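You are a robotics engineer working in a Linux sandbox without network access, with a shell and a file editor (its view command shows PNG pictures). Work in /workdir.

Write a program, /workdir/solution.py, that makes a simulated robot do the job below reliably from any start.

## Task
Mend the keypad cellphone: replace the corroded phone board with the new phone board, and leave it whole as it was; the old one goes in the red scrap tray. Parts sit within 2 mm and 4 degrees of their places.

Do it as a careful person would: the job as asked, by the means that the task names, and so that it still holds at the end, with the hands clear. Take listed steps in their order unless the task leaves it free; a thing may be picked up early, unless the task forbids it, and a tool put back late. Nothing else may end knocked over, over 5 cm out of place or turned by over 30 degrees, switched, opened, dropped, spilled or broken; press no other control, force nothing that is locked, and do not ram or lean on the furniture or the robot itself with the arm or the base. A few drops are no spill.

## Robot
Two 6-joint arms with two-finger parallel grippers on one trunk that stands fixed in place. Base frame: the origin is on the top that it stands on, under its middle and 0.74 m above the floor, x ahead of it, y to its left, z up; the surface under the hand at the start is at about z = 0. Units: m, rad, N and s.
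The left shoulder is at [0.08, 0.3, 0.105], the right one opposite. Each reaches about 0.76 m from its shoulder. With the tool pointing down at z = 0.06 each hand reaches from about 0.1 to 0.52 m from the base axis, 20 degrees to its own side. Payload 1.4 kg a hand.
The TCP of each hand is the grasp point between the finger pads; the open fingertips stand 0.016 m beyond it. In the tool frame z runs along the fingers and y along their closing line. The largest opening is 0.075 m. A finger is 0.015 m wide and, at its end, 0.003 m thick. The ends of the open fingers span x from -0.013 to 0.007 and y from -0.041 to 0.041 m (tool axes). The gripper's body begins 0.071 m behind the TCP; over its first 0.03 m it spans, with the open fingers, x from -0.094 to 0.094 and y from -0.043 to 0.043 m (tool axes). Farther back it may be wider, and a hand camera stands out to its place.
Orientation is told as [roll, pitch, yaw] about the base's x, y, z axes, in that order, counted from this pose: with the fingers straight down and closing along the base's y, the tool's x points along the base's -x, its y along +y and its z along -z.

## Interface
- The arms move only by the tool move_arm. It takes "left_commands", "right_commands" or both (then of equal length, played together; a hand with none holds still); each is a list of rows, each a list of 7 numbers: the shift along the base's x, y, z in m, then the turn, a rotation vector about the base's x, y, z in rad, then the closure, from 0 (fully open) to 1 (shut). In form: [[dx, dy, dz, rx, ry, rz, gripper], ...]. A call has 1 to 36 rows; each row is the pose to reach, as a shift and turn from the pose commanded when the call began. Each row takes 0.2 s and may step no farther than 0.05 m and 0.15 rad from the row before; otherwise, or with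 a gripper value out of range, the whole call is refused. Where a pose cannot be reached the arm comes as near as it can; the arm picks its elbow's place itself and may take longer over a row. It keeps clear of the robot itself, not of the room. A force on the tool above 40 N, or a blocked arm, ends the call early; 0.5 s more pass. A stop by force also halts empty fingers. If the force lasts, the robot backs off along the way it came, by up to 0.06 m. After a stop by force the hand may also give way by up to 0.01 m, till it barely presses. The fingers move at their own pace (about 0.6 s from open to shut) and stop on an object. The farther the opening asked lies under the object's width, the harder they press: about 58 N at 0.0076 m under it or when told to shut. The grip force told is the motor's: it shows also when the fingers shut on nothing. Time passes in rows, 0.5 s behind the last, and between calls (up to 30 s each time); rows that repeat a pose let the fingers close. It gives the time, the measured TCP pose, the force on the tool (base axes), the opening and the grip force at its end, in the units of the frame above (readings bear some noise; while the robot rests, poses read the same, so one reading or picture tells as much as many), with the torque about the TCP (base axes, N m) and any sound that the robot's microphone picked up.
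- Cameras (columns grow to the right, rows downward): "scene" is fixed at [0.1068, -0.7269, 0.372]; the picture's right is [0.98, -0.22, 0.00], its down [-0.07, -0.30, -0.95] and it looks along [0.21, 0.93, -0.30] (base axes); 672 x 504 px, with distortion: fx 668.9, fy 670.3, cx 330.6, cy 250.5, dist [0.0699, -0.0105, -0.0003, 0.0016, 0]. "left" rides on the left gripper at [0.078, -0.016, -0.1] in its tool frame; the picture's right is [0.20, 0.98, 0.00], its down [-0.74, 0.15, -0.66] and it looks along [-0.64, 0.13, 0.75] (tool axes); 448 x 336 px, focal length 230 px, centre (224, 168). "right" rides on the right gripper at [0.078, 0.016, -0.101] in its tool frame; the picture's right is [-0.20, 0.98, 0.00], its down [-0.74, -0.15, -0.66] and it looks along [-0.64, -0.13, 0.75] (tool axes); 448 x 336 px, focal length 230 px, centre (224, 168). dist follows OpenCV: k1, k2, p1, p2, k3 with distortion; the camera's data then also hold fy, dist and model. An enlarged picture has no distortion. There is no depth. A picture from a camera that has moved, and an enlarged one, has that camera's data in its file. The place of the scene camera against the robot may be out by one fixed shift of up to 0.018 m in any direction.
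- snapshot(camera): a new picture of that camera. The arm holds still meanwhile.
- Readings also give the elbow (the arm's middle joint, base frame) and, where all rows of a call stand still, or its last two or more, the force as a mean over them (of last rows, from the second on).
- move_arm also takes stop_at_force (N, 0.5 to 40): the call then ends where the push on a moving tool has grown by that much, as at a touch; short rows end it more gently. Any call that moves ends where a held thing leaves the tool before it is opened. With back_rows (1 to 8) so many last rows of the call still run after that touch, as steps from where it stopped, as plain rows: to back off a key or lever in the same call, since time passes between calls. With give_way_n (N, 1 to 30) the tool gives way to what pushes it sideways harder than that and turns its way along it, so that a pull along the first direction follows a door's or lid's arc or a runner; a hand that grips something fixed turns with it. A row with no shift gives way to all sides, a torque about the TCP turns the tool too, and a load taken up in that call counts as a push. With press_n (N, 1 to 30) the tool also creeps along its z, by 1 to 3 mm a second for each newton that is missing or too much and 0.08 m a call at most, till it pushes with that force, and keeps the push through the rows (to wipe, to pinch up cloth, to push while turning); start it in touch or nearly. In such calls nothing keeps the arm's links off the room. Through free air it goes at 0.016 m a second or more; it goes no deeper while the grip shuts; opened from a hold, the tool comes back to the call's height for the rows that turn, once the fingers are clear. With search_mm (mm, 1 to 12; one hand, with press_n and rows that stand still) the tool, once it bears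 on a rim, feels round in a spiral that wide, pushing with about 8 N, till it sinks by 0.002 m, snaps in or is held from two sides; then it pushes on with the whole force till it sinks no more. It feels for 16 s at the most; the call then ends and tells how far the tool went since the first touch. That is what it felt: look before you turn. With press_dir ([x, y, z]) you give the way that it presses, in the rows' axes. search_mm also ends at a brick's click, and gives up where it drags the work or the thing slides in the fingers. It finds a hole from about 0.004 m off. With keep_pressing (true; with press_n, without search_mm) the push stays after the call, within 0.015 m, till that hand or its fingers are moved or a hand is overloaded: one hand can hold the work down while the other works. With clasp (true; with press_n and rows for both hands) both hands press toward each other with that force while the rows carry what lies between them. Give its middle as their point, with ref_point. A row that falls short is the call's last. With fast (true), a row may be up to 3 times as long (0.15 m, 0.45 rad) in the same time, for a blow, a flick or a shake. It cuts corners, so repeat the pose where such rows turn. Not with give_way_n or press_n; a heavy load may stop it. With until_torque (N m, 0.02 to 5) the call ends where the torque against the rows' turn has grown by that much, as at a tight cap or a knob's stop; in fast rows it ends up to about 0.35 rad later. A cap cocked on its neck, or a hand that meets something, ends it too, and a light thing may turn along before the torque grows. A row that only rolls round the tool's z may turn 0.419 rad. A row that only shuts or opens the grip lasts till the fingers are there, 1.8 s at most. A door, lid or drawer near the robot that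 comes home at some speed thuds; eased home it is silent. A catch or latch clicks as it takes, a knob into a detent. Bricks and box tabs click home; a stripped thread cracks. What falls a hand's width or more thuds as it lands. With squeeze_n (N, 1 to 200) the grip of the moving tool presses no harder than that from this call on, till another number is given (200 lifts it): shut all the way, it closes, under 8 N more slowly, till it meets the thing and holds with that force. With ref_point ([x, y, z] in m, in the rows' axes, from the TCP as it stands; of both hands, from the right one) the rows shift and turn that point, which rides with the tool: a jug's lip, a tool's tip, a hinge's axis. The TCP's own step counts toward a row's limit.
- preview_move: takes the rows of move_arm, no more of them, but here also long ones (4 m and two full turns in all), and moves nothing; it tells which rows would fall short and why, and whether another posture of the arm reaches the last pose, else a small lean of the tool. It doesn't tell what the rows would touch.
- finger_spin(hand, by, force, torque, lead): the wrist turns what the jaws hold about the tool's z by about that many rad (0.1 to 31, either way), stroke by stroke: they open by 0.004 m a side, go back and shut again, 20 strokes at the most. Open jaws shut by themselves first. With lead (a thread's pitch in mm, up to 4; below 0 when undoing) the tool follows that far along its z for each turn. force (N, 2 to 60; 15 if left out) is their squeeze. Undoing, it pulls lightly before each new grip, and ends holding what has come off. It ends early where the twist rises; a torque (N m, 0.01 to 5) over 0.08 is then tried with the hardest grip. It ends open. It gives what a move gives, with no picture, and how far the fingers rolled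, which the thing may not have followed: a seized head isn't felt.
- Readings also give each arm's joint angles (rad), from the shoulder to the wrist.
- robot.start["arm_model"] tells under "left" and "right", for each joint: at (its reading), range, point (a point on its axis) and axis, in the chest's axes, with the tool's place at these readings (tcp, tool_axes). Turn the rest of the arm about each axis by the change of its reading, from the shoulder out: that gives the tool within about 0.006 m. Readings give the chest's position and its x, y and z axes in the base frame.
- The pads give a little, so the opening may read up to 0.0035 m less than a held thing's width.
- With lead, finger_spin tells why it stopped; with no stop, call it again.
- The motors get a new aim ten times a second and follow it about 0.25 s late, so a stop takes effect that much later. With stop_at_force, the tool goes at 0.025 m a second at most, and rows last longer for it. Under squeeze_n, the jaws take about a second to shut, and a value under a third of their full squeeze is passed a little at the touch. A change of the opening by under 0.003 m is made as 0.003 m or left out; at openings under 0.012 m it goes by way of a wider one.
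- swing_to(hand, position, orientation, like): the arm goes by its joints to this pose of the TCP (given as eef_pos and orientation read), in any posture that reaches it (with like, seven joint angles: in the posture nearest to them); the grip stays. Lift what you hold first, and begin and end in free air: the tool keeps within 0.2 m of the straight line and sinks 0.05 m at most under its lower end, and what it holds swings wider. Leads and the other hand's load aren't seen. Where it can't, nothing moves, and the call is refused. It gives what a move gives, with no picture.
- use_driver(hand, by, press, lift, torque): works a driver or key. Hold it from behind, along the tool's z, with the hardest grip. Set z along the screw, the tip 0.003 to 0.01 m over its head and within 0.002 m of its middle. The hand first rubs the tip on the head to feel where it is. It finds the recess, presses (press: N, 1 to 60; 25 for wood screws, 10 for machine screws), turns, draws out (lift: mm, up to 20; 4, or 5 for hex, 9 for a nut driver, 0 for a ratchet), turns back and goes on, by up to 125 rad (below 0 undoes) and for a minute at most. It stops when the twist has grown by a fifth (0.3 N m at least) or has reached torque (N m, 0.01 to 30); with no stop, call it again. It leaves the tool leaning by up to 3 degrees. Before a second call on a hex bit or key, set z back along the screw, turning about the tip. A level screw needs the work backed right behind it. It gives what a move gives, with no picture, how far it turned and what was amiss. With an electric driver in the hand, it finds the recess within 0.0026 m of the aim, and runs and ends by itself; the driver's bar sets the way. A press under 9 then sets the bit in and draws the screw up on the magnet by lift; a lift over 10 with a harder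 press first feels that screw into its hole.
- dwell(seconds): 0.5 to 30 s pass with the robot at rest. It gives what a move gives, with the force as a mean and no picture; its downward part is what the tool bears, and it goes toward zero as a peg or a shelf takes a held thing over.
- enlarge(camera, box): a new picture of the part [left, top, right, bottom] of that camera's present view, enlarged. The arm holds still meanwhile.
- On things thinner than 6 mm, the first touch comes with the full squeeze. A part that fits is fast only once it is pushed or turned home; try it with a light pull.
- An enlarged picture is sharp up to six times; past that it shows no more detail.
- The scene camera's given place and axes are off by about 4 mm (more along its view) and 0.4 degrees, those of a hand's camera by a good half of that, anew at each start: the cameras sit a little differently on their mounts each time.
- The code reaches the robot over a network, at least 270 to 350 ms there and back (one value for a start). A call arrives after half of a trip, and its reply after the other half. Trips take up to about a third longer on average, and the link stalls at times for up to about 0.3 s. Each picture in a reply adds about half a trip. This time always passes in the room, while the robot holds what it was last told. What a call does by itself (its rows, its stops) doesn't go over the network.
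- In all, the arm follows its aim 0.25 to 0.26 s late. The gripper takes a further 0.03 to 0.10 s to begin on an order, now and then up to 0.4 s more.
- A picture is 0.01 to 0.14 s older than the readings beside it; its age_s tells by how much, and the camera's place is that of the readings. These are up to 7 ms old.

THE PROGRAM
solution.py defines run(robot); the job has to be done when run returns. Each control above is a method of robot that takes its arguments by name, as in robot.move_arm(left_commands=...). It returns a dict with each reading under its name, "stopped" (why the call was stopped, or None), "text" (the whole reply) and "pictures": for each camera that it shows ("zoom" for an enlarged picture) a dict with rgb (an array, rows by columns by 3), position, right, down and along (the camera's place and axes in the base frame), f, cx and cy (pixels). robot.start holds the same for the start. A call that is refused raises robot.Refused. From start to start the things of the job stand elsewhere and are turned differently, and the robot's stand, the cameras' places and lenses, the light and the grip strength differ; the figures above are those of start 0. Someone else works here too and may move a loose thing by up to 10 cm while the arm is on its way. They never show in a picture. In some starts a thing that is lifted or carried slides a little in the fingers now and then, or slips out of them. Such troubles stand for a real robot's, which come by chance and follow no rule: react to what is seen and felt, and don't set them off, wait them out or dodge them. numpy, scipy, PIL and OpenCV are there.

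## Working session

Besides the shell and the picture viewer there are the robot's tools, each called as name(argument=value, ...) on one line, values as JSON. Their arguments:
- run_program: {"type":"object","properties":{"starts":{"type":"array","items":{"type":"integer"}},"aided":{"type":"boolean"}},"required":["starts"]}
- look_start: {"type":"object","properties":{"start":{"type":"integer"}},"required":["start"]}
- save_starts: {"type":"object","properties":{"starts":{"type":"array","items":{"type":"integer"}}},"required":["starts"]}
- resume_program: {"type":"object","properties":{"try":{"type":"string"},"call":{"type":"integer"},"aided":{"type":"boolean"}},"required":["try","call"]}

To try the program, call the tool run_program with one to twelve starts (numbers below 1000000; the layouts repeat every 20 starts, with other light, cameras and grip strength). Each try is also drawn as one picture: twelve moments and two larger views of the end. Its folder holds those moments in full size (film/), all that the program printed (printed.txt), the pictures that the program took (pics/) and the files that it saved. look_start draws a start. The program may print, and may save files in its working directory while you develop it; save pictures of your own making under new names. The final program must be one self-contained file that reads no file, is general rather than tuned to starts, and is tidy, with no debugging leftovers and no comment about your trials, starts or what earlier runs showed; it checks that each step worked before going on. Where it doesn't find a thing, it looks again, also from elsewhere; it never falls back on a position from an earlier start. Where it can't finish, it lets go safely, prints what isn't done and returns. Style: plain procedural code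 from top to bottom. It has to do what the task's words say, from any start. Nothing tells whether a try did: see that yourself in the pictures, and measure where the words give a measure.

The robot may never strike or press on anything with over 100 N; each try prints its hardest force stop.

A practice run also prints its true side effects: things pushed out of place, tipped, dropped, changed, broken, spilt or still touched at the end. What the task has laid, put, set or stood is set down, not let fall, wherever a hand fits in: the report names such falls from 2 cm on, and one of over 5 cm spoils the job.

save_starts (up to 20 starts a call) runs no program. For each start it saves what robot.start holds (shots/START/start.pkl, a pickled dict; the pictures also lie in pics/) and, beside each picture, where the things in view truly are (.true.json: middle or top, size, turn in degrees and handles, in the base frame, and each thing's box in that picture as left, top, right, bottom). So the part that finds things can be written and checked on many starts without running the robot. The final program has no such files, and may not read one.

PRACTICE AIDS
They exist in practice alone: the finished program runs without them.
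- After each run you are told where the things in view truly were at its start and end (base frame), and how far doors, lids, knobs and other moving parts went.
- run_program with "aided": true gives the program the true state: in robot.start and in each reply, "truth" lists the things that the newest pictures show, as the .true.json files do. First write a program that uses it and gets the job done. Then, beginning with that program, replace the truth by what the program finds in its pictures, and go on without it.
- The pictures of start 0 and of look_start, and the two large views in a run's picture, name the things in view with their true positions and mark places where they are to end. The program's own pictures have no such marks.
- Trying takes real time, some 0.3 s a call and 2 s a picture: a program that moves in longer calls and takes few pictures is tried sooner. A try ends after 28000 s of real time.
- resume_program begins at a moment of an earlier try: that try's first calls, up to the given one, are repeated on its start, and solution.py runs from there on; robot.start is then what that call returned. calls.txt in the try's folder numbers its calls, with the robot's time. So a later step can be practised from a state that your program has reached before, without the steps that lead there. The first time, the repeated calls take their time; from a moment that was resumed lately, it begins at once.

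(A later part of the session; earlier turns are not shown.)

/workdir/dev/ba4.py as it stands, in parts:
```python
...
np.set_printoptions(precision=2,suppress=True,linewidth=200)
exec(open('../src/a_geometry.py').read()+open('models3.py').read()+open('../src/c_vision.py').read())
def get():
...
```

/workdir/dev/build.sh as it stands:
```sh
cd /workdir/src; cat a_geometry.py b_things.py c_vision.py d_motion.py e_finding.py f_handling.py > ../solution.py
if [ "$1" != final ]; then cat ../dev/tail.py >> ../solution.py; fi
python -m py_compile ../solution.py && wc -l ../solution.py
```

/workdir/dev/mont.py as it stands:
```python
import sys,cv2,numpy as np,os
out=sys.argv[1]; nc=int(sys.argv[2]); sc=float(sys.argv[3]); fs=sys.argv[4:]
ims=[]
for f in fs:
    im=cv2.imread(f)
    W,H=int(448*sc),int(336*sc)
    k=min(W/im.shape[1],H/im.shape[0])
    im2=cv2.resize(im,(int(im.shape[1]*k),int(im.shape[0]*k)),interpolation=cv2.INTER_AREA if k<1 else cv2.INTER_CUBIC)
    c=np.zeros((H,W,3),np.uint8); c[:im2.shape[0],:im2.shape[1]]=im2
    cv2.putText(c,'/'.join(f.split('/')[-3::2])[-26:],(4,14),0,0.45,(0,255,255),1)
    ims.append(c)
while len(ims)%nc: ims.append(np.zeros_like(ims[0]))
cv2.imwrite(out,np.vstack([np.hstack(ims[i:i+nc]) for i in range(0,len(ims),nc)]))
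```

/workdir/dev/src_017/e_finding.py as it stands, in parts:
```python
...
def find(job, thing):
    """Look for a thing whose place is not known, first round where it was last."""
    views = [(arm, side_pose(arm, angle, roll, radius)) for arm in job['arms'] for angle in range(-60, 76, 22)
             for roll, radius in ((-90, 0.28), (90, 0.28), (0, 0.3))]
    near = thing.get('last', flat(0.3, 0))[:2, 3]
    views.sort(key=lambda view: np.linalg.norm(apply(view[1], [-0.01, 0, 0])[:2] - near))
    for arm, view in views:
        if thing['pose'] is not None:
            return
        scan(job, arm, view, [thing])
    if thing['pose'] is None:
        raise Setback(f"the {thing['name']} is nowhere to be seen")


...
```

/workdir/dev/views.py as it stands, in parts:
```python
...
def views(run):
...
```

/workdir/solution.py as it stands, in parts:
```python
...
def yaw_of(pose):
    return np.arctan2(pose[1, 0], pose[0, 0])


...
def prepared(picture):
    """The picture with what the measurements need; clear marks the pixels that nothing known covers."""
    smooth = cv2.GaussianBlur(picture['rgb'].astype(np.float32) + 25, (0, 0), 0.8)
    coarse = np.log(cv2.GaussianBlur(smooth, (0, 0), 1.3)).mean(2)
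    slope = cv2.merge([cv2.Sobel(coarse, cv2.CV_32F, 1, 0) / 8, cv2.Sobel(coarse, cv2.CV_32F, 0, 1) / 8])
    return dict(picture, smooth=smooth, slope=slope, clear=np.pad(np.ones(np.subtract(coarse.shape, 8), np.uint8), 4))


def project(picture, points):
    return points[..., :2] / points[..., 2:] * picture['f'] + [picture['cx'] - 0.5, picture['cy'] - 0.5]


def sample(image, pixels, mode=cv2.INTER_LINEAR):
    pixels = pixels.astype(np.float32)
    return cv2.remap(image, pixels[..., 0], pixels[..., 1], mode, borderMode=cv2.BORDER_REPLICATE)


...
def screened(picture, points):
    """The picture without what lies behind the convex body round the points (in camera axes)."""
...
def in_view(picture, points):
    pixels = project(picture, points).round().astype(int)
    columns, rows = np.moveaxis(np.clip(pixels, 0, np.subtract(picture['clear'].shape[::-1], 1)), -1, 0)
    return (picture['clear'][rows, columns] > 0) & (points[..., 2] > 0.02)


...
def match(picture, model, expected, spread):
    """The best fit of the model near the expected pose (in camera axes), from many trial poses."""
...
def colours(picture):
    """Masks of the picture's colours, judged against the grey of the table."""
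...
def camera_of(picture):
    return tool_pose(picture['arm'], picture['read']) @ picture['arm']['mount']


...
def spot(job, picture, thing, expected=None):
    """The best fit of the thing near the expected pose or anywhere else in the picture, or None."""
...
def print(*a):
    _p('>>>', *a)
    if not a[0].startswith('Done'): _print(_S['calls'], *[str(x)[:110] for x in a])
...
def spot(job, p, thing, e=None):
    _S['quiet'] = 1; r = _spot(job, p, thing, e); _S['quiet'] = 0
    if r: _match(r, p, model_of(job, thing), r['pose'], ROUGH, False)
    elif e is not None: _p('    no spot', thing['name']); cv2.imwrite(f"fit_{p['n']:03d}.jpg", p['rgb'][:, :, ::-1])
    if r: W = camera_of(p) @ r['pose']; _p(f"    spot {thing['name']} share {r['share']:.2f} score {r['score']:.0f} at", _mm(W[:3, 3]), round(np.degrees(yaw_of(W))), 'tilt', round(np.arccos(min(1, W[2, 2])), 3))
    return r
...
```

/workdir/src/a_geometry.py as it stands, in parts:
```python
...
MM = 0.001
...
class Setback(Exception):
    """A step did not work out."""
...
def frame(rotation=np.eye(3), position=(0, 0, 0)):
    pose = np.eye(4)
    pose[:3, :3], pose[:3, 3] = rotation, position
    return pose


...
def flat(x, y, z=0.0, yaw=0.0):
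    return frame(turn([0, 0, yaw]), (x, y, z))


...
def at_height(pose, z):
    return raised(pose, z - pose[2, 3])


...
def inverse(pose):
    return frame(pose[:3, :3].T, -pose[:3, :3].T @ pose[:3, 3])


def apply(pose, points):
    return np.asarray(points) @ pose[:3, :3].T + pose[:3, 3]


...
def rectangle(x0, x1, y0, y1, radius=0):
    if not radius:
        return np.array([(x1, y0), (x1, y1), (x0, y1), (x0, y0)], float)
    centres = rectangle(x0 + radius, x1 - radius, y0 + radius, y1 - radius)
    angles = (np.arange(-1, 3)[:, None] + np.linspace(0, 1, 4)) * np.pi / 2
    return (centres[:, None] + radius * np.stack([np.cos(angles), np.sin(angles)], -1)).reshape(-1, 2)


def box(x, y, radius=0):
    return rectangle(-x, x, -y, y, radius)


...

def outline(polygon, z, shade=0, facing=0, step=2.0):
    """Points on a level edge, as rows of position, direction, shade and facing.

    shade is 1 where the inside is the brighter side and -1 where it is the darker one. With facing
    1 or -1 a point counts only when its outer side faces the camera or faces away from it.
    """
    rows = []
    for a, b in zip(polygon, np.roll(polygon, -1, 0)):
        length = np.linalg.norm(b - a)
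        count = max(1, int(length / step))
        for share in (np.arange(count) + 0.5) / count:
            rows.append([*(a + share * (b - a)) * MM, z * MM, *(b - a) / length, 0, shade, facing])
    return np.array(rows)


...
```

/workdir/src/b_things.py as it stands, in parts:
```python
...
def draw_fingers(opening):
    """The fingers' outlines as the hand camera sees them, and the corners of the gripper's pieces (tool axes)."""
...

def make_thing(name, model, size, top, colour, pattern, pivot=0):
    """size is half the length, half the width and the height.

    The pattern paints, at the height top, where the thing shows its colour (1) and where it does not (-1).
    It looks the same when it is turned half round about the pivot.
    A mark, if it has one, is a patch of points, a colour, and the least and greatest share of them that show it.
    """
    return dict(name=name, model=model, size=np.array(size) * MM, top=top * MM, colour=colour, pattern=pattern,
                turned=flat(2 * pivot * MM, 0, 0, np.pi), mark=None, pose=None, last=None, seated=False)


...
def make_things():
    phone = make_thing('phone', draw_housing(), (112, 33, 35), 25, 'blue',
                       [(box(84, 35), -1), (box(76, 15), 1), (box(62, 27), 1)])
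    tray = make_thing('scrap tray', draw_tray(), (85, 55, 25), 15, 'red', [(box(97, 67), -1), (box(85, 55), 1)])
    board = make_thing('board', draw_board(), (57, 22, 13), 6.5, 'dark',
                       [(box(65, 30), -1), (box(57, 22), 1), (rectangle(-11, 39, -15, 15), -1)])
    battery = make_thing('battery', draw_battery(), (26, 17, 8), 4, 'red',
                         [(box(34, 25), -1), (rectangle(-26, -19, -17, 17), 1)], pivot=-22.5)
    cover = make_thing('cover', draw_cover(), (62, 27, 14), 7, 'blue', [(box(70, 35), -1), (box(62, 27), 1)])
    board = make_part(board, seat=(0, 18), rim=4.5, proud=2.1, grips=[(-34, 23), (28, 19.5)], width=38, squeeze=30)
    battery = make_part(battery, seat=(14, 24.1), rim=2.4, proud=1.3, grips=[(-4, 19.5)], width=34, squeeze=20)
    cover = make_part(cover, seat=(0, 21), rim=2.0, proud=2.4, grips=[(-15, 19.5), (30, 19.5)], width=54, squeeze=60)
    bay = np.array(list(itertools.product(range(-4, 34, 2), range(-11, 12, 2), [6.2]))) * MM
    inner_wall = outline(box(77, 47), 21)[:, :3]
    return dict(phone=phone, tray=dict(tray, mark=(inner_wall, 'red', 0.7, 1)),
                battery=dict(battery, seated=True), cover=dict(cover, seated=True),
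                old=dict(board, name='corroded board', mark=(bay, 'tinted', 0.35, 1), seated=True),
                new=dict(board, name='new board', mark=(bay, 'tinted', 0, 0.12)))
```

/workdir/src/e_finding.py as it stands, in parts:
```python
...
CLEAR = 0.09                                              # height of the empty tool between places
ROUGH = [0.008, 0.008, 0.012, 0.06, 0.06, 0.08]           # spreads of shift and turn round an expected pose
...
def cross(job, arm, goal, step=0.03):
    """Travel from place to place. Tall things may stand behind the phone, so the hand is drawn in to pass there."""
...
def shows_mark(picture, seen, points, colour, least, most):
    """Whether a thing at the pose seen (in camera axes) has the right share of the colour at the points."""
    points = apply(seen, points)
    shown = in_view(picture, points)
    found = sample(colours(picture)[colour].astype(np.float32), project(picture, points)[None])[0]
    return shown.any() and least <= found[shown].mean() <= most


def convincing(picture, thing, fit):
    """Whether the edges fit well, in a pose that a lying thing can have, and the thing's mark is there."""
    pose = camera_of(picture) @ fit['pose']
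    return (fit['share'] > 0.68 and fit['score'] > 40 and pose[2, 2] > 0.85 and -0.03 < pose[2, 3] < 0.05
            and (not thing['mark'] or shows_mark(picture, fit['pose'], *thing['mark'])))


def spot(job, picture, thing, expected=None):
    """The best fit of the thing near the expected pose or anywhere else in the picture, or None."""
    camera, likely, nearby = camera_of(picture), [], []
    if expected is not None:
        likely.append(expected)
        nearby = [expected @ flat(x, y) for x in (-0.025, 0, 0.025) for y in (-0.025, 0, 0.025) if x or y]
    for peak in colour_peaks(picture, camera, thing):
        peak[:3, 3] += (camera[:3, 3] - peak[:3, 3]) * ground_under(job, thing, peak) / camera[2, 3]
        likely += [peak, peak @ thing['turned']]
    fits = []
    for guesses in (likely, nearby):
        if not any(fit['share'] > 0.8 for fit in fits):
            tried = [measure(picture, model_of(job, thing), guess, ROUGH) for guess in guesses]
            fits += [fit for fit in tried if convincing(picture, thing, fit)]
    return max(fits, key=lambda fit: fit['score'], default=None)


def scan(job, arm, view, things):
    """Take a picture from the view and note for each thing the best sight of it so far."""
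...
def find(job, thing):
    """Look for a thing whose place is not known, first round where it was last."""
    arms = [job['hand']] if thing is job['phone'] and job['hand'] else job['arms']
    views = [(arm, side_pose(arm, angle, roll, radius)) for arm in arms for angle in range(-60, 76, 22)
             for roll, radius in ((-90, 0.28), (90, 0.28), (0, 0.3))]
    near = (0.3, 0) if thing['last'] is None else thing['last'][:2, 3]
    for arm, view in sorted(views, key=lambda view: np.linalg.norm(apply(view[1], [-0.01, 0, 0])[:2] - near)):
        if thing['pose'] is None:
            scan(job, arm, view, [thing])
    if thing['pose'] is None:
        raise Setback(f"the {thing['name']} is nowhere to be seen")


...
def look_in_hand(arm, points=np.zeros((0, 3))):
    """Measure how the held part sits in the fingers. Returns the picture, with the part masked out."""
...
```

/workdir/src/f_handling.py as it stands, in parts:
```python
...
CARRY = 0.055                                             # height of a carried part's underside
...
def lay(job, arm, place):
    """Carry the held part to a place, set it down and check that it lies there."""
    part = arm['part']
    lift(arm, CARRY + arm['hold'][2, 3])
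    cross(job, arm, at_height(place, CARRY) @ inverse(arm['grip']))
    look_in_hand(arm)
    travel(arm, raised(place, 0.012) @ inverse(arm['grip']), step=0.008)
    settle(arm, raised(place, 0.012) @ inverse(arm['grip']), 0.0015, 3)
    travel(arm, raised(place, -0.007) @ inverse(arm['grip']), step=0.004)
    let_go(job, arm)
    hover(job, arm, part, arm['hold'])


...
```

```bash
cd /workdir; python dev/mont.py /tmp/m.png 2 1.7 runs/037_start84/fit_130.jpg runs/037_start84/fit_132.jpg runs/037_start84/fit_141.jpg runs/037_start84/fit_166.jpg; grep 'scrap tray' runs/037_start84/dev.txt; grep -h -A1 'in hand' runs/03[267]*/dev.txt runs/02[678]*/dev.txt | grep 'spot scrap' | sort -k7 -n | head -20
```

```text
[6 13s]     spot scrap tray share 0.98 score 188 at [ 288.7 -185.5   -1.6] -63 tilt 0.029
[23 58s]     spot scrap tray share 0.98 score 130 at [ 285.1 -192.8   -3.4] 118 tilt 0.09
[25 64s]     spot scrap tray share 0.99 score 239 at [ 273.4 -187.    -3.4] -63 tilt 0.065
[27 71s]     spot scrap tray share 0.99 score 196 at [ 266.  -174.5   -6.1] 117 tilt 0.06
[130 264s]     spot scrap tray share 0.81 score 96 at [ 274.2 -153.1  -13.3] 117 tilt 0.019
[142 284s]     spot scrap tray share 0.92 score 123 at [ 290.8 -188.1   -9. ] -63 tilt 0.026
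[142 284s]   look right scrap tray [ 289.9 -185.6    0. ] -63.0 skew [ 19.5 -64.5   1.9]
[166 327s]     spot scrap tray share 0.94 score 143 at [ 279.8 -184.2   -4.7] -62 tilt 0.03
[176 345s]     spot scrap tray share 0.99 score 186 at [ 285.9 -186.1   -2.6] -63 tilt 0.015
[176 345s]   look right scrap tray [ 286.2 -187.5    0. ] -62.8 skew [-34.8 -73.9   3.3]
[176 345s] >>> Done: put the corroded board in the scrap tray
[98 205s]     spot scrap tray share 0.71 score 69 at [341.9 -65.1 -16.3] 174 tilt 0.031
[130 264s]     spot scrap tray share 0.81 score 96 at [ 274.2 -153.1  -13.3] 117 tilt 0.019
[128 262s]     spot scrap tray share 0.89 score 102 at [ 406.4 -117.9   -3.4] 71 tilt 0.022
[124 258s]     spot scrap tray share 0.91 score 96 at [ 386.1 -214.7   -4.3] 81 tilt 0.047
[134 270s]     spot scrap tray share 0.92 score 133 at [ 364.6 -107.    -4.2] 113 tilt 0.027
[97 206s]     spot scrap tray share 0.92 score 105 at [ 315.3 -138.1   -2.8] -125 tilt 0.036
[148 296s]     spot scrap tray share 0.93 score 98 at [ 371.2 -119.3   -5.5] -100 tilt 0.035
[101 209s]     spot scrap tray share 0.94 score 110 at [ 255.3 -110.3   -2.2] 91 tilt 0.015
[102 208s]     spot scrap tray share 0.94 score 150 at [ 249.6 -151.8    1.8] 86 tilt 0.07
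[135 271s]     spot scrap tray share 0.94 score 148 at [316.4 -79.9   0.5] -97 tilt 0.033
[166 327s]     spot scrap tray share 0.94 score 143 at [ 279.8 -184.2   -4.7] -62 tilt 0.03
[101 209s]     spot scrap tray share 0.95 score 120 at [ 255.8 -117.4   -1.2] 91 tilt 0.046
[92 202s]     spot scrap tray share 0.95 score 129 at [ 256.3 -131.8    1.9] 74 tilt 0.01
[123 244s]     spot scrap tray share 0.96 score 103 at [ 291.2 -185.5  -11.8] 117 tilt 0.027
[128 261s]     spot scrap tray share 0.96 score 108 at [ 363.  -205.6   -5.8] 51 tilt 0.035
[128 272s]     spot scrap tray share 0.96 score 133 at [ 364.6 -103.3   -8.2] 111 tilt 0.02
[96 206s]     spot scrap tray share 0.96 score 115 at [ 362.  -125.8    3.2] 109 tilt 0.013
[125 261s]     spot scrap tray share 0.97 score 141 at [ 347.3 -138.5   -3.4] 113 tilt 0.01
[127 266s]     spot scrap tray share 0.97 score 99 at [440.1 -91.3 -18.9] 68 tilt 0.053
[131 266s]     spot scrap tray share 0.97 score 104 at [ 292.  -185.7  -11.8] -63 tilt 0.026
```

View /tmp/m.png

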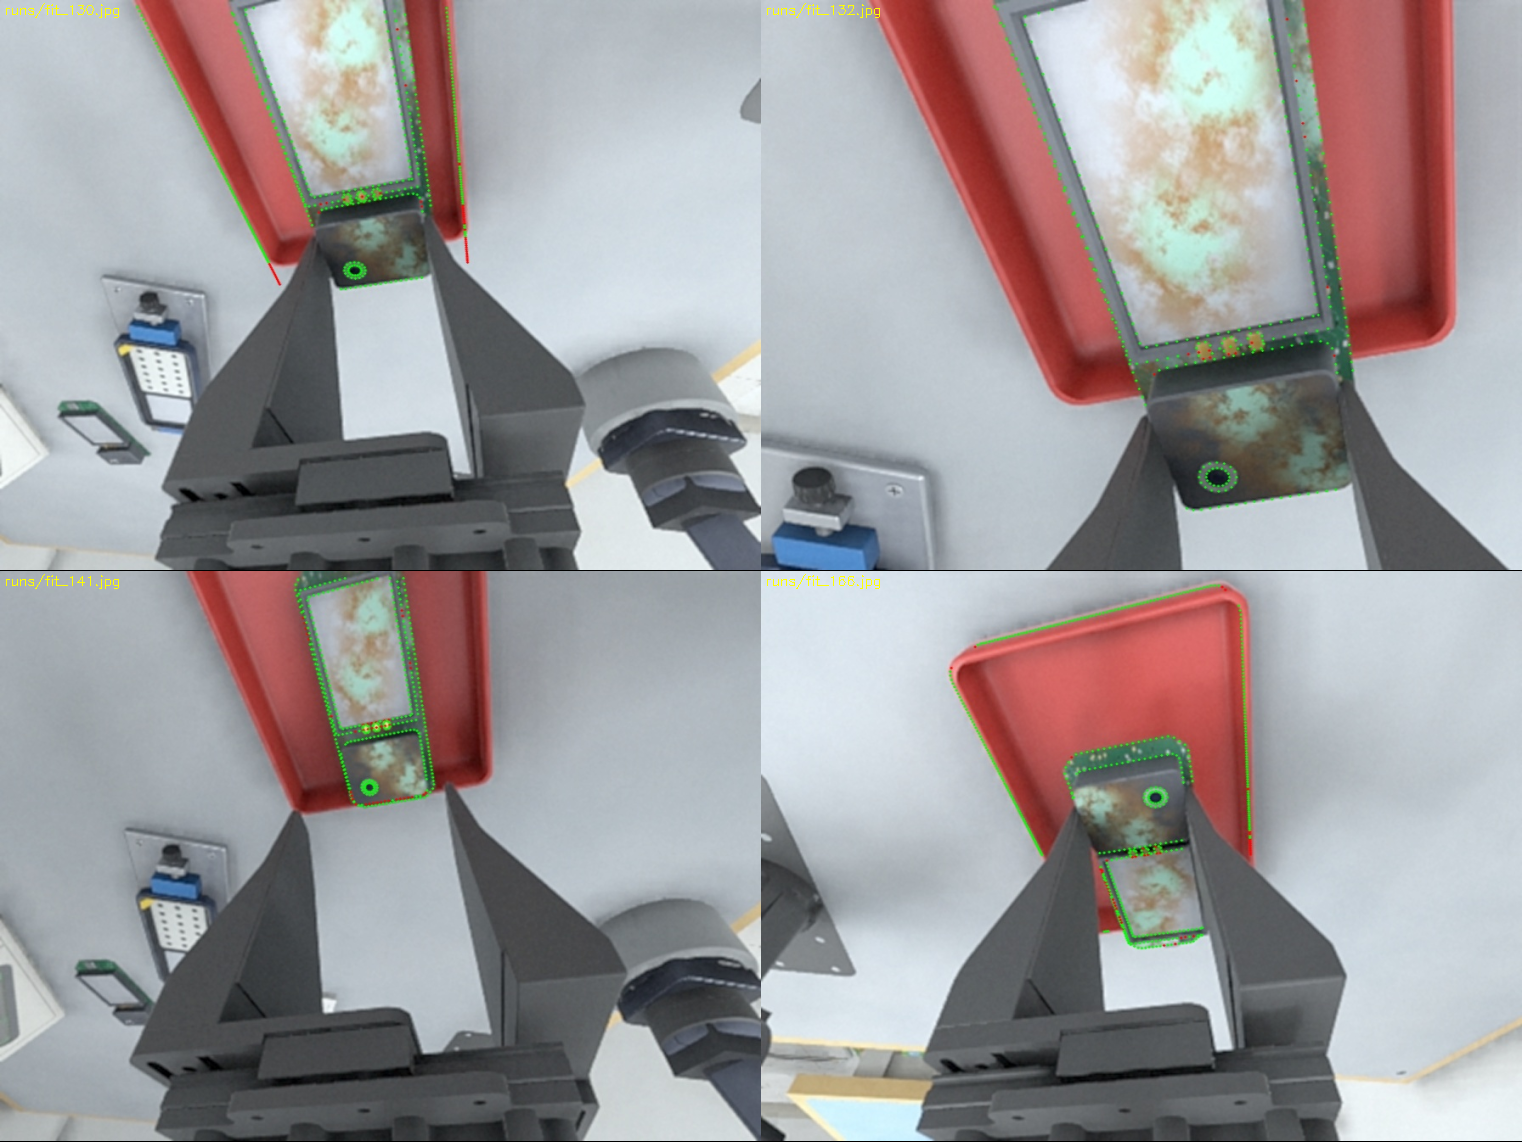

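```bash
cd /workdir; cp -r src dev/src_037; python - <<'E'
def sub(p,a,b):
    s=open(p).read(); assert s.count(a)==1,(p,a,s.count(a)); open(p,'w').write(s.replace(a,b))
B='src/b_things.py'; E='src/e_finding.py'; F='src/f_handling.py'; A='src/a_geometry.py'
s=open(B).read()
print(s[s.index('def make_thing('):])
sub(B,"    A mark, if it has one, is a patch of points, a colour, and the least and greatest share of them that show it.\n",
      "    Each of its marks is a patch of points, a colour, and the least and greatest share of them that show it.\n")
sub(B,"mark=None, pose=None","marks=[], pose=None")
a=s[s.index("    bay = np.array("):]
b='''    bay, lid = patch(-4, 32, 11, 6.2), patch(-25, 50, 18, 13.3)
    stripe, label = patch(-24.5, -21.5, 14, 7.8), patch(-14, 22, 12, 7.8)
    return dict(phone=phone, tray=dict(tray, marks=[(outline(box(77, 47), 21)[:, :3], 'red', 0.7, 1)]),
                cover=dict(cover, marks=[(lid, 'blue', 0.2, 1)], seated=True),
                battery=dict(battery, marks=[(stripe, 'red', 0.6, 1), (label, 'tinted', 0, 0.3)], seated=True),
                old=dict(board, name='corroded board', marks=[(bay, 'tinted', 0.35, 1)], seated=True),
                new=dict(board, name='new board', marks=[(bay, 'tinted', 0, 0.12)]))


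'''
sub(B,a,b)
sub(A,'''def outline(polygon''','''def patch(x0, x1, y, z):
    """Points that cover a level rectangle."""
    return np.array(list(itertools.product(np.linspace(x0, x1, 19), np.linspace(-y, y, 12), [z]))) * MM


def outline(polygon''')
sub(E,"and the thing's mark is there.","and the thing's marks are there.")
sub(E,"and (not thing['mark'] or shows_mark(picture, fit['pose'], *thing['mark'])))","and all(shows_mark(picture, fit['pose'], *mark) for mark in thing['marks']))")
sub(E,"if not any(fit['share'] > 0.8 for fit in fits):","if not any(fit['share'] > 0.85 for fit in fits):")
sub(F,"""        cross(job, arm, at_height(place, CARRY) @ inverse(arm['grip']))
        picture = look_in_hand(arm, apply(tray""","""        cross(job, arm, frame((place @ arm['hold'])[:3, :3], (*place[:2, 3], CLEAR)) @ flat(0.04, 0))
        picture = look_in_hand(arm, apply(tray""")
E
sh dev/build.sh
cat > dev/t23.py <<'E'
import sys,glob,pickle,cv2,numpy as np
src=open('/workdir/solution.py').read().split('# ================================================================ DEV TAIL')[0]
exec(src)
T=make_things()
nb=len(T['battery']['model']['edges']); nc=len(T['cover']['model']['edges']); nbo=len(T['new']['model']['edges']); nh=len(T['phone']['model']['edges'])
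def load(P):
    p=prepared(dict(rgb=cv2.imdecode(P['png'],1),f=P['f'],cx=P['cx'],cy=P['cy']))
    for piece in draw_fingers(P['opening'])[1]: p=screened(p,apply(inverse(P['mount']),piece))
    return p
def sh(p,pose,pts,c):
    q=apply(pose,pts); v=in_view(p,q)
    f=sample(colours(p)[c].astype(np.float32),project(p,q)[None])[0]
    return (f[v].mean() if v.any() else -1)
for run in sys.argv[1:]:
  for d in sorted(glob.glob(f'/workdir/runs/{run}_start*')):
    L=pickle.load(open(d+'/log.pkl','rb'))
    pics={e[1]:e[3] for e in L if e[0]=='pic'}
    res=[]
    for e in L:
        if e[0]=='fit' and e[2]==nh and not pics[e[1]]['part'] and pics[e[1]]['f']<240:
            p=load(pics[e[1]]); g=e[5]['pose']@flat(0,0,0.012)
            r=match(p,T['cover']['model'],g,ROUGH)
            res.append('%d: %.2f/%.0f blue %.2f'%(e[1],r['share'],r['score'],sh(p,r['pose'],T['cover']['marks'][0][0],'blue')))
    print(d[-11:],res)
E
python dev/t23.py 037
```

```text
def make_thing(name, model, size, top, colour, pattern, pivot=0):
    """size is half the length, half the width and the height.

    The pattern paints, at the height top, where the thing shows its colour (1) and where it does not (-1).
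    It looks the same when it is turned half round about the pivot.
    A mark, if it has one, is a patch of points, a colour, and the least and greatest share of them that show it.
    """
    return dict(name=name, model=model, size=np.array(size) * MM, top=top * MM, colour=colour, pattern=pattern,
                turned=flat(2 * pivot * MM, 0, 0, np.pi), mark=None, pose=None, last=None, seated=False)


def make_part(thing, seat, rim, proud, grips, width, squeeze):
    """seat is the part's place in the phone (x, z), rim the height of the edge that it has to clear there and
    proud how much too high it may seem when it sits.

    The tool can hold it at each of the grips (x, z), either way round, upright or leaning. The first hold is the
    one for work on the phone; the others serve to fetch the part from an awkward place.
    """
    holds = [flat(x * MM, 0, (z + 5 * lean) * MM, yaw) @ frame(DOWN @ turn([0, -lean, 0]))
             for lean in (0, 0.3, -0.3) for x, z in grips for yaw in (0, np.pi)]
    return dict(thing, seat=flat(seat[0] * MM, 0, seat[1] * MM), rim=rim * MM, proud=proud * MM, holds=holds,
                width=width * MM, squeeze=squeeze, misses=0)


def make_things():
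    phone = make_thing('phone', draw_housing(), (112, 33, 35), 25, 'blue',
                       [(box(84, 35), -1), (box(76, 15), 1), (box(62, 27), 1)])
    tray = make_thing('scrap tray', draw_tray(), (85, 55, 25), 15, 'red', [(box(97, 67), -1), (box(85, 55), 1)])
    board = make_thing('board', draw_board(), (57, 22, 13), 6.5, 'dark',
                       [(box(65, 30), -1), (box(57, 22), 1), (rectangle(-11, 39, -15, 15), -1)])
    battery = make_thing('battery', draw_battery(), (26, 17, 8), 4, 'red',
                         [(box(34, 25), -1), (rectangle(-26, -19, -17, 17), 1)], pivot=-22.5)
    cover = make_thing('cover', draw_cover(), (62, 27, 14), 7, 'blue', [(box(70, 35), -1), (box(62, 27), 1)])
    board = make_part(board, seat=(0, 18), rim=4.5, proud=2.1, grips=[(-34, 23), (28, 19.5)], width=38, squeeze=30)
    battery = make_part(battery, seat=(14, 24.1), rim=2.4, proud=1.3, grips=[(-4, 19.5)], width=34, squeeze=20)
    cover = make_part(cover, seat=(0, 21), rim=2.0, proud=2.4, grips=[(-15, 19.5), (30, 19.5)], width=54, squeeze=60)
    bay = np.array(list(itertools.product(range(-4, 34, 2), range(-11, 12, 2), [6.2]))) * MM
    inner_wall = outline(box(77, 47), 21)[:, :3]
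    return dict(phone=phone, tray=dict(tray, mark=(inner_wall, 'red', 0.7, 1)),
                battery=dict(battery, seated=True), cover=dict(cover, seated=True),
                old=dict(board, name='corroded board', mark=(bay, 'tinted', 0.35, 1), seated=True),
                new=dict(board, name='new board', mark=(bay, 'tinted', 0, 0.12)))



1363 ../solution.py
037_start78 ['59: 0.73/98 blue 0.00', '84: 0.78/95 blue 0.00']
037_start79 ['58: 0.74/92 blue 0.00', '85: 0.72/92 blue 0.00']
037_start80 ['58: 0.71/83 blue 0.00', '84: 0.75/91 blue 0.00']
037_start81 ['56: 0.70/83 blue 0.00', '81: 0.71/83 blue 0.00']
037_start82 ['59: 0.70/84 blue 0.00', '81: 0.74/89 blue 0.00']
037_start83 ['57: 0.71/83 blue 0.00', '83: 0.73/91 blue 0.00']
037_start84 ['58: 0.71/86 blue 0.00', '85: 0.72/90 blue 0.00']
037_start85 ['54: 0.70/85 blue 0.00', '79: 0.73/89 blue 0.00']
037_start86 ['60: 0.71/83 blue 0.00', '98: 0.74/91 blue 0.00']
037_start87 ['55: 0.72/95 blue 0.00', '79: 0.73/91 blue 0.00']
037_start88 ['57: 0.76/89 blue 0.00', '134: 0.71/74 blue 0.00']
037_start89 ['59: 0.72/96 blue 0.00', '84: 0.72/87 blue 0.00']
```

```bash
cd /workdir; cat > dev/t24.py <<'E'
import sys,glob,pickle,cv2,numpy as np
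src=open('/workdir/solution.py').read().split('# ================================================================ DEV TAIL')[0]
exec(src)
cv2.setNumThreads(1)
def load(P,name):
    p=prepared(dict(rgb=cv2.imdecode(P['png'],1),f=P['f'],cx=P['cx'],cy=P['cy']))
    for piece in draw_fingers(P['opening'])[1]: p=screened(p,apply(inverse(P['mount']),piece))
    arm=dict(points=np.array([[0.08,0.3 if name=='left' else -0.3,0.1]]),skew=P['skew'],mount=P['mount'])
    return dict(p,arm=arm,read=P['read'])
for d in sys.argv[1:]:
    L=pickle.load(open(d+'/log.pkl','rb'))
    job=make_things(); job['parts']=[job[n] for n in ('old','new','battery','cover')]
    out={}
    for e in L:
        if e[0]=='pic' and e[3]['f']<240 and not e[3]['part']:
            p=load(e[3],e[2])
            for n in ('battery','cover','old','new'):
                r=spot(job,p,job[n])
                if r:
                    W=camera_of(p)@r['pose']
                    out.setdefault(n,[]).append((e[1],W[:3,3]*1000,np.degrees(yaw_of(W)),r['share'],r['score']))
    print(d[-11:])
    for n,v in out.items():
        cl=[]
        for x in v:
            for c in cl:
                if np.linalg.norm(c[0][1][:2]-x[1][:2])<30 and abs((c[0][2]-x[2]+180)%360-180)<15: c.append(x); break
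            else: cl.append([x])
        print('  ',n,' | '.join('%s %d° n%d #%d best %.2f/%.0f'%(np.round(c[0][1]).astype(int),c[0][2],len(c),c[0][0],max(x[3] for x in c),max(x[4] for x in c)) for c in cl),flush=True)
E
export OMP_NUM_THREADS=1 OPENBLAS_NUM_THREADS=1; (timeout 560 python dev/t24.py runs/037_start7[89] runs/037_start8[0-3] > /tmp/o1.txt &  timeout 560 python dev/t24.py runs/037_start8[4-9] > /tmp/o2.txt; wait); cat /tmp/o1.txt /tmp/o2.txt
```

```text
037_start78
   cover [372  74  27] -90° n5 #8 best 0.95/120 | [357 422  -1] -59° n3 #57 best 1.00/140
   new [306 239   1] 58° n4 #10 best 0.92/226 | [377  72  14] -91° n1 #211 best 0.83/125
   battery [374  63  24] -90° n1 #59 best 0.99/107 | [260 101  -2] -90° n3 #82 best 1.00/121
   old [374  75  18] -90° n2 #82 best 0.90/180 | [240 -58   3] -89° n2 #107 best 0.95/219 | [ 373 -115    3] -99° n3 #136 best 0.94/227
037_start79
   cover [375 176  25] -90° n5 #10 best 0.98/117 | [258 301   1] -90° n6 #56 best 1.00/149
   new [281 477   3] -173° n2 #16 best 0.94/239 | [357 466   0] -173° n2 #126 best 0.95/251 | [233 120   1] -119° n2 #157 best 0.90/207 | [367 234  48] 89° n1 #209 best 0.73/67
   battery [374 162  24] -90° n1 #58 best 1.00/110 | [357 380  -1] -89° n4 #83 best 1.00/121
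   old [367 236  46] 89° n1 #83 best 0.70/63 | [373 178  17] -90° n1 #85 best 0.93/182 | [ 297 -108    7] -57° n2 #111 best 0.93/244
037_start80
   cover [384  26  36] -84° n5 #8 best 0.90/105 | [360 365   1] -59° n3 #56 best 1.00/139
   new [280 190   2] 63° n6 #8 best 0.92/221 | [366  20  26] -83° n2 #58 best 0.86/157
   battery [368   5  24] -84° n1 #58 best 0.99/103 | [220  83  -3] -30° n3 #82 best 1.00/120
   old [373  21  16] -84° n1 #84 best 0.87/186 | [ 258 -110    6] -88° n3 #110 best 0.88/204
037_start81
   cover [367 245  16] -89° n5 #10 best 0.98/85 | [380 518  -1] -60° n2 #54 best 0.96/124 | [377 518   1] 120° n1 #109 best 1.00/66
   new [236 443   1] 40° n4 #14 best 0.91/193 | [375 237  14] -87° n1 #166 best 0.77/98
   battery [375 224  26] -89° n1 #56 best 0.95/87 | [254 279  -3] -90° n4 #79 best 1.00/112
   old [374 240  16] -88° n2 #79 best 0.80/119 | [329  57   7] -100° n2 #104 best 0.90/195
037_start82
   cover [370 -11  18] -87° n4 #8 best 0.94/109 | [360 342  -4] -89° n3 #57 best 0.98/138
   new [304 182  -6] -6° n5 #8 best 0.88/205 | [267 261  -6] -5° n2 #147 best 0.89/214 | [383 -17  11] -86° n1 #216 best 0.81/72
   battery [364 -89  15] 90° n1 #23 best 0.68/46 | [377 -27  24] -87° n1 #59 best 0.99/97 | [261  60  -3] -90° n5 #79 best 1.00/120
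   old [ 260 -119    5] -90° n2 #100 best 0.95/229 | [ 385 -217    4] -99° n3 #133 best 0.96/234
037_start83
   cover [374  80  28] -88° n3 #8 best 0.97/120 | [374 114   0] -89° n1 #23 best 0.88/71 | [239 182   0] -60° n6 #55 best 1.00/144 | [374  79  22] 90° n1 #272 best 0.68/67
   new [353 290   2] -113° n5 #12 best 0.94/248 | [377 130  14] -90° n1 #231 best 0.77/57
   battery [389  53  13] -90° n3 #55 best 0.98/104 | [257 341  -2] -90° n3 #81 best 1.00/120
   old [375  69   5] -89° n1 #83 best 0.76/143 | [238  42   1] -150° n2 #105 best 0.90/202 | [ 254 -145    0] -94° n2 #135 best 0.91/208
037_start84
   cover [376  82  24] -86° n5 #8 best 0.95/109 | [381  52  -5] 92° n1 #10 best 0.71/43 | [319 323  -1] -89° n3 #56 best 1.00/137
   new [457 215   2] -69° n5 #10 best 0.88/207 | [372  83  30] -88° n1 #58 best 0.70/124
   battery [373  67  25] -88° n1 #58 best 0.99/101 | [258 184  -2] -89° n3 #83 best 1.00/118
   old [260  44   2] -90° n2 #105 best 0.89/195 | [ 276 -164    8] -62° n5 #141 best 0.91/204
037_start85
   new [213  64   5] -109° n9 #6 best 0.87/186
   cover [374  83  26] -87° n5 #8 best 0.93/99 | [359 323  -1] -90° n4 #52 best 1.00/128
   battery [372  65  26] -87° n1 #54 best 0.93/86 | [260 221  -3] -90° n2 #77 best 1.00/116
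   old [ 200 -160   10] -60° n2 #100 best 0.82/191 | [ 346 -139    4] -67° n2 #134 best 0.84/185
037_start86
   cover [374   4  13] -87° n5 #8 best 0.96/98 | [359 362  -3] -59° n2 #57 best 1.00/146
   new [329 183  -2] -107° n5 #10 best 0.96/234 | [386  -4  13] -86° n1 #237 best 0.82/95
   battery [378 -24  22] -87° n1 #60 best 0.99/101 | [256  61  -2] -91° n3 #96 best 1.00/121 | [361 -98  -9] 91° n1 #160 best 0.75/46
   old [382   1  15] -86° n1 #96 best 0.89/106 | [223 -60   0] -149° n2 #118 best 0.95/211 | [268 -27   1] -150° n2 #134 best 0.95/238 | [ 316 -220    1] -92° n2 #159 best 0.95/226
037_start87
   new [155 210  -1] 1° n7 #6 best 0.96/240 | [319 541   0] 0° n2 #197 best 0.94/238 | [320 173  19] -90° n4 #244 best 0.86/142 | [344 212   6] -90° n1 #330 best 0.92/83
   cover [318 169  16] -90° n4 #8 best 1.00/117 | [318 420   1] -60° n3 #53 best 1.00/143
   battery [323 163  25] -90° n1 #55 best 0.99/100 | [219 101   0] -90° n4 #77 best 1.00/120
   old [251 201   4] -112° n1 #101 best 0.88/176 | [ 200 -140    9] -90° n2 #130 best 0.84/207 | [ 362 -108    4] -67° n6 #163 best 0.95/220 | [ 390 -125    4] -71° n4 #349 best 0.86/165
037_start88
   cover [321  79  20] -91° n5 #8 best 0.96/116 | [259 322   0] -89° n4 #55 best 1.00/145
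   new [382 198  -2] -14° n10 #10 best 0.96/254
   battery [325  66  25] -91° n1 #57 best 1.00/99 | [249 126  -3] -77° n2 #78 best 1.00/119 | [209 162  -4] -59° n2 #104 best 1.00/119 | [217 162  -1] -90° n3 #132 best 1.00/121
   old [200 -98   5] -119° n2 #157 best 0.86/205 | [ 334 -160    3] -115° n2 #190 best 0.87/182
037_start89
   cover [284  98  21] -86° n6 #8 best 0.96/101 | [258 342  -2] -90° n2 #57 best 0.99/130
   new [154 185   4] -117° n5 #8 best 0.91/200
   battery [279  75  26] -86° n1 #59 best 0.97/91 | [279 480  -5] -60° n2 #82 best 1.00/113
   old [ 259 -129    9] -106° n2 #106 best 0.88/193
```

```bash
cd /workdir; python - <<'E'
def sub(p,a,b):
    s=open(p).read(); assert s.count(a)==1,(p,a,s.count(a)); open(p,'w').write(s.replace(a,b))
E='src/e_finding.py'
sub(E,'''    """Look for a thing whose place is not known, first round where it was last."""
''','''    """Look for a thing if its place is not known, first round where it was last.

    A poor sight of it is trusted only when several more views have brought no better one.
    """
    if thing['pose'] is not None:
        return
''')
sub(E,'''    for arm, view in sorted(views, key=lambda view: np.linalg.norm(apply(view[1], [-0.01, 0, 0])[:2] - near)):
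        if thing['pose'] is None:
            scan(job, arm, view, [thing])
    if thing['pose'] is None:
        raise Setback(f"the {thing['name']} is nowhere to be seen")
''','''    views.sort(key=lambda view: np.linalg.norm(apply(view[1], [-0.01, 0, 0])[:2] - near))
    for count, (arm, view) in enumerate(views):
        scan(job, arm, view, [thing])
        if thing['pose'] is not None and thing['score'] > 80 - 5 * count:
            return
    raise Setback(f"the {thing['name']} is nowhere to be seen")
''')
E
sh dev/build.sh; awk 'length>120' src/*.py
```

```text
1369 ../solution.py
```

run_program(starts=[87,84,90,91,92,93,94,95,96,97,98,99], aided=true)

```text
start 87: the program ran to its end; ended at 512 s after 296 calls; force stops 0; side effects: none; picture: runs/038_start87/film.png
truly, at the start (base frame, m): new phone board middle [0.164, 0.22, 0.007], turned 3.0 degrees; blue back cover middle [0.325, 0.18, 0.028], turned -90.0 degrees; scrap top [0.363, -0.11, 0.004], turned -70.0 degrees; red scrap tray middle [0.363, -0.11, 0.013], turned -70.0 degrees; leaflet middle [0.572, 0.105, 0.133], turned -90.0 degrees
truly, at the end (base frame, m): blue back cover middle [0.325, 0.18, 0.028], turned -90.0 degrees; corroded phone board middle [0.361, -0.102, 0.011], turned -70.0 degrees; scrap top [0.363, -0.11, 0.004], turned -70.0 degrees

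start 84: the program ran to its end; ended at 546 s after 309 calls; force stops 0; side effects: none; picture: runs/038_start84/film.png
truly, at the start (base frame, m): new phone board middle [0.458, 0.208, 0.007], turned -72.0 degrees; blue back cover middle [0.375, 0.08, 0.028], turned -90.0 degrees; scrap top [0.281, -0.175, 0.004], turned -65.0 degrees; red scrap tray middle [0.281, -0.175, 0.013], turned -65.0 degrees; leaflet middle [0.624, 0.06, 0.133], turned -90.0 degrees
truly, at the end (base frame, m): blue back cover middle [0.375, 0.08, 0.028], turned -90.0 degrees; corroded phone board middle [0.273, -0.174, 0.011], turned -65.0 degrees; red scrap tray middle [0.281, -0.175, 0.013], turned -65.0 degrees

start 90: the program ran to its end; ended at 664 s after 365 calls; force stops 0; side effects: none; picture: runs/038_start90/film.png
truly, at the start (base frame, m): new phone board middle [0.192, 0.173, 0.007], turned 102.0 degrees; blue back cover middle [0.375, -0.02, 0.028], turned -90.0 degrees; scrap top [0.444, -0.309, 0.004], turned -97.0 degrees; red scrap tray middle [0.444, -0.309, 0.013], turned -97.0 degrees; leaflet middle [0.56, 0.076, 0.133], turned -102.0 degrees
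truly, at the end (base frame, m): blue back cover middle [0.375, -0.02, 0.028], turned -90.0 degrees; corroded phone board middle [0.445, -0.311, 0.011], turned -96.0 degrees; scrap top [0.444, -0.309, 0.004], turned -97.0 degrees; red scrap tray middle [0.444, -0.309, 0.013], turned -97.0 degrees

start 91: the program ran to its end; ended at 571 s after 324 calls; force stops 0; side effects: none; picture: runs/038_start91/film.png
truly, at the start (base frame, m): new phone board middle [0.242, 0.236, 0.007], turned 6.0 degrees; blue back cover middle [0.375, 0.08, 0.028], turned -90.0 degrees; scrap top [0.292, -0.183, 0.004], turned -113.0 degrees; red scrap tray middle [0.292, -0.183, 0.013], turned -113.0 degrees; leaflet middle [0.592, 0.136, 0.133], turned -94.0 degrees
truly, at the end (base frame, m): blue back cover middle [0.375, 0.08, 0.028], turned -90.0 degrees; corroded phone board middle [0.29, -0.184, 0.011], turned -113.0 degrees; red scrap tray middle [0.292, -0.183, 0.013], turned -113.0 degrees

start 92: the program ran to its end; ended at 597 s after 324 calls; force stops 0; side effects: none; picture: runs/038_start92/film.png
truly, at the start (base frame, m): new phone board middle [0.177, 0.367, 0.007], turned -109.0 degrees; blue back cover middle [0.275, 0.13, 0.028], turned -90.0 degrees; red scrap tray middle [0.258, -0.156, 0.013], turned -68.0 degrees; leaflet middle [0.513, 0.053, 0.133], turned -89.0 degrees
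truly, at the end (base frame, m): blue back cover middle [0.275, 0.13, 0.028], turned -90.0 degrees; corroded phone board middle [0.26, -0.155, 0.011], turned -67.0 degrees; scrap top [0.258, -0.156, 0.004], turned -68.0 degrees; red scrap tray middle [0.258, -0.156, 0.013], turned -68.0 degrees
95 Setback: the scrap tray stands elsewhere.

start 93: the program ran to its end; ended at 500 s after 282 calls; force stops 0; side effects: none; picture: runs/038_start93/film.png
truly, at the start (base frame, m): new phone board middle [0.238, 0.209, 0.007], turned 74.0 degrees; blue back cover middle [0.325, 0.13, 0.028], turned -90.0 degrees; scrap top [0.317, -0.068, 0.004], turned -101.0 degrees; leaflet middle [0.522, 0.084, 0.133], turned -89.0 degrees; red scrap tray middle [0.317, -0.068, 0.013], turned -101.0 degrees
truly, at the end (base frame, m): blue back cover middle [0.325, 0.13, 0.028], turned -90.0 degrees; corroded phone board middle [0.317, -0.067, 0.011], turned -101.0 degrees; scrap top [0.317, -0.068, 0.004], turned -101.0 degrees
177 Setback: the battery is not where it was.

start 94: the program ran to its end; ended at 532 s after 287 calls; force stops 0; side effects: none; picture: runs/038_start94/film.png
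truly, at the start (base frame, m): new phone board middle [0.227, 0.139, 0.007], turned 25.0 degrees; blue back cover middle [0.375, 0.18, 0.028], turned -90.0 degrees; scrap top [0.435, -0.097, 0.004], turned -111.0 degrees; leaflet middle [0.596, 0.24, 0.133], turned -93.0 degrees; red scrap tray middle [0.435, -0.097, 0.013], turned -111.0 degrees
truly, at the end (base frame, m): blue back cover middle [0.375, 0.18, 0.028], turned -90.0 degrees; corroded phone board middle [0.434, -0.095, 0.011], turned -110.0 degrees; scrap top [0.435, -0.097, 0.004], turned -111.0 degrees

start 95: the program ran to its end; ended at 649 s after 350 calls; force stops 0; side effects: none; picture: runs/038_start95/film.png
truly, at the start (base frame, m): new phone board middle [0.502, 0.358, 0.007], turned 25.0 degrees; blue back cover middle [0.375, 0.08, 0.028], turned -90.0 degrees; red scrap tray middle [0.362, -0.196, 0.013], turned -126.0 degrees; leaflet middle [0.582, -0.051, 0.133], turned -91.0 degrees
truly, at the end (base frame, m): blue back cover middle [0.375, 0.08, 0.028], turned -90.0 degrees; corroded phone board middle [0.363, -0.196, 0.011], turned -126.0 degrees; scrap top [0.362, -0.196, 0.004], turned -126.0 degrees; red scrap tray middle [0.362, -0.196, 0.013], turned -126.0 degrees
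110 Setback: the corroded board is not where it was.
224 Setback: the left arm was stopped (stopped in row 6 (left hand): the held thing left the tool; the commanded p

start 96: the program ran to its end; ended at 439 s after 254 calls; force stops 0; side effects: none; picture: runs/038_start96/film.png
truly, at the start (base frame, m): new phone board middle [0.374, 0.34, 0.007], turned -58.0 degrees; blue back cover middle [0.375, 0.13, 0.028], turned -90.0 degrees; scrap top [0.328, -0.111, 0.004], turned -124.0 degrees; leaflet middle [0.582, 0.183, 0.133], turned -97.0 degrees; red scrap tray middle [0.328, -0.111, 0.013], turned -124.0 degrees
truly, at the end (base frame, m): blue back cover middle [0.375, 0.13, 0.028], turned -90.0 degrees; corroded phone board middle [0.325, -0.111, 0.011], turned -124.0 degrees; scrap top [0.328, -0.111, 0.004], turned -124.0 degrees

start 97: the program ran to its end; ended at 574 s after 331 calls; force stops 0; side effects: none; picture: runs/038_start97/film.png
truly, at the start (base frame, m): new phone board middle [0.278, 0.13, 0.007], turned -101.0 degrees; blue back cover middle [0.375, 0.13, 0.028], turned -90.0 degrees; scrap top [0.406, -0.123, 0.004], turned -110.0 degrees; leaflet middle [0.553, 0.216, 0.133], turned -98.0 degrees; red scrap tray middle [0.406, -0.123, 0.013], turned -110.0 degrees
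truly, at the end (base frame, m): blue back cover middle [0.375, 0.13, 0.028], turned -90.0 degrees; corroded phone board middle [0.403, -0.121, 0.011], turned -109.0 degrees; scrap top [0.406, -0.123, 0.004], turned -110.0 degrees
91 Setback: the left arm was stopped (stopped in row 5 (left hand): the held thing left the tool; the commanded p

start 98: the program ran to its end; ended at 543 s after 309 calls; force stops 0; side effects: none; picture: runs/038_start98/film.png
truly, at the start (base frame, m): new phone board middle [0.304, 0.243, 0.007], turned 60.0 degrees; blue back cover middle [0.375, 0.08, 0.028], turned -90.0 degrees; scrap top [0.375, -0.116, 0.004], turned -96.0 degrees; red scrap tray middle [0.375, -0.116, 0.013], turned -96.0 degrees; leaflet middle [0.581, 0.064, 0.133], turned -87.0 degrees
truly, at the end (base frame, m): blue back cover middle [0.375, 0.08, 0.028], turned -90.0 degrees; corroded phone board middle [0.378, -0.114, 0.011], turned -96.0 degrees; scrap top [0.375, -0.116, 0.004], turned -96.0 degrees
146 Setback: the new board is not where it was.

start 99: the program ran to its end; ended at 561 s after 321 calls; force stops 0; side effects: none; picture: runs/038_start99/film.png
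truly, at the start (base frame, m): new phone board middle [0.28, 0.469, 0.007], turned -173.0 degrees; blue back cover middle [0.375, 0.18, 0.028], turned -90.0 degrees; leaflet middle [0.576, 0.218, 0.133], turned -85.0 degrees; red scrap tray middle [0.302, -0.098, 0.013], turned -57.0 degrees
truly, at the end (base frame, m): blue back cover middle [0.375, 0.18, 0.028], turned -90.0 degrees; corroded phone board middle [0.303, -0.099, 0.011], turned -57.0 degrees; scrap top [0.302, -0.098, 0.004], turned -57.0 degrees
```

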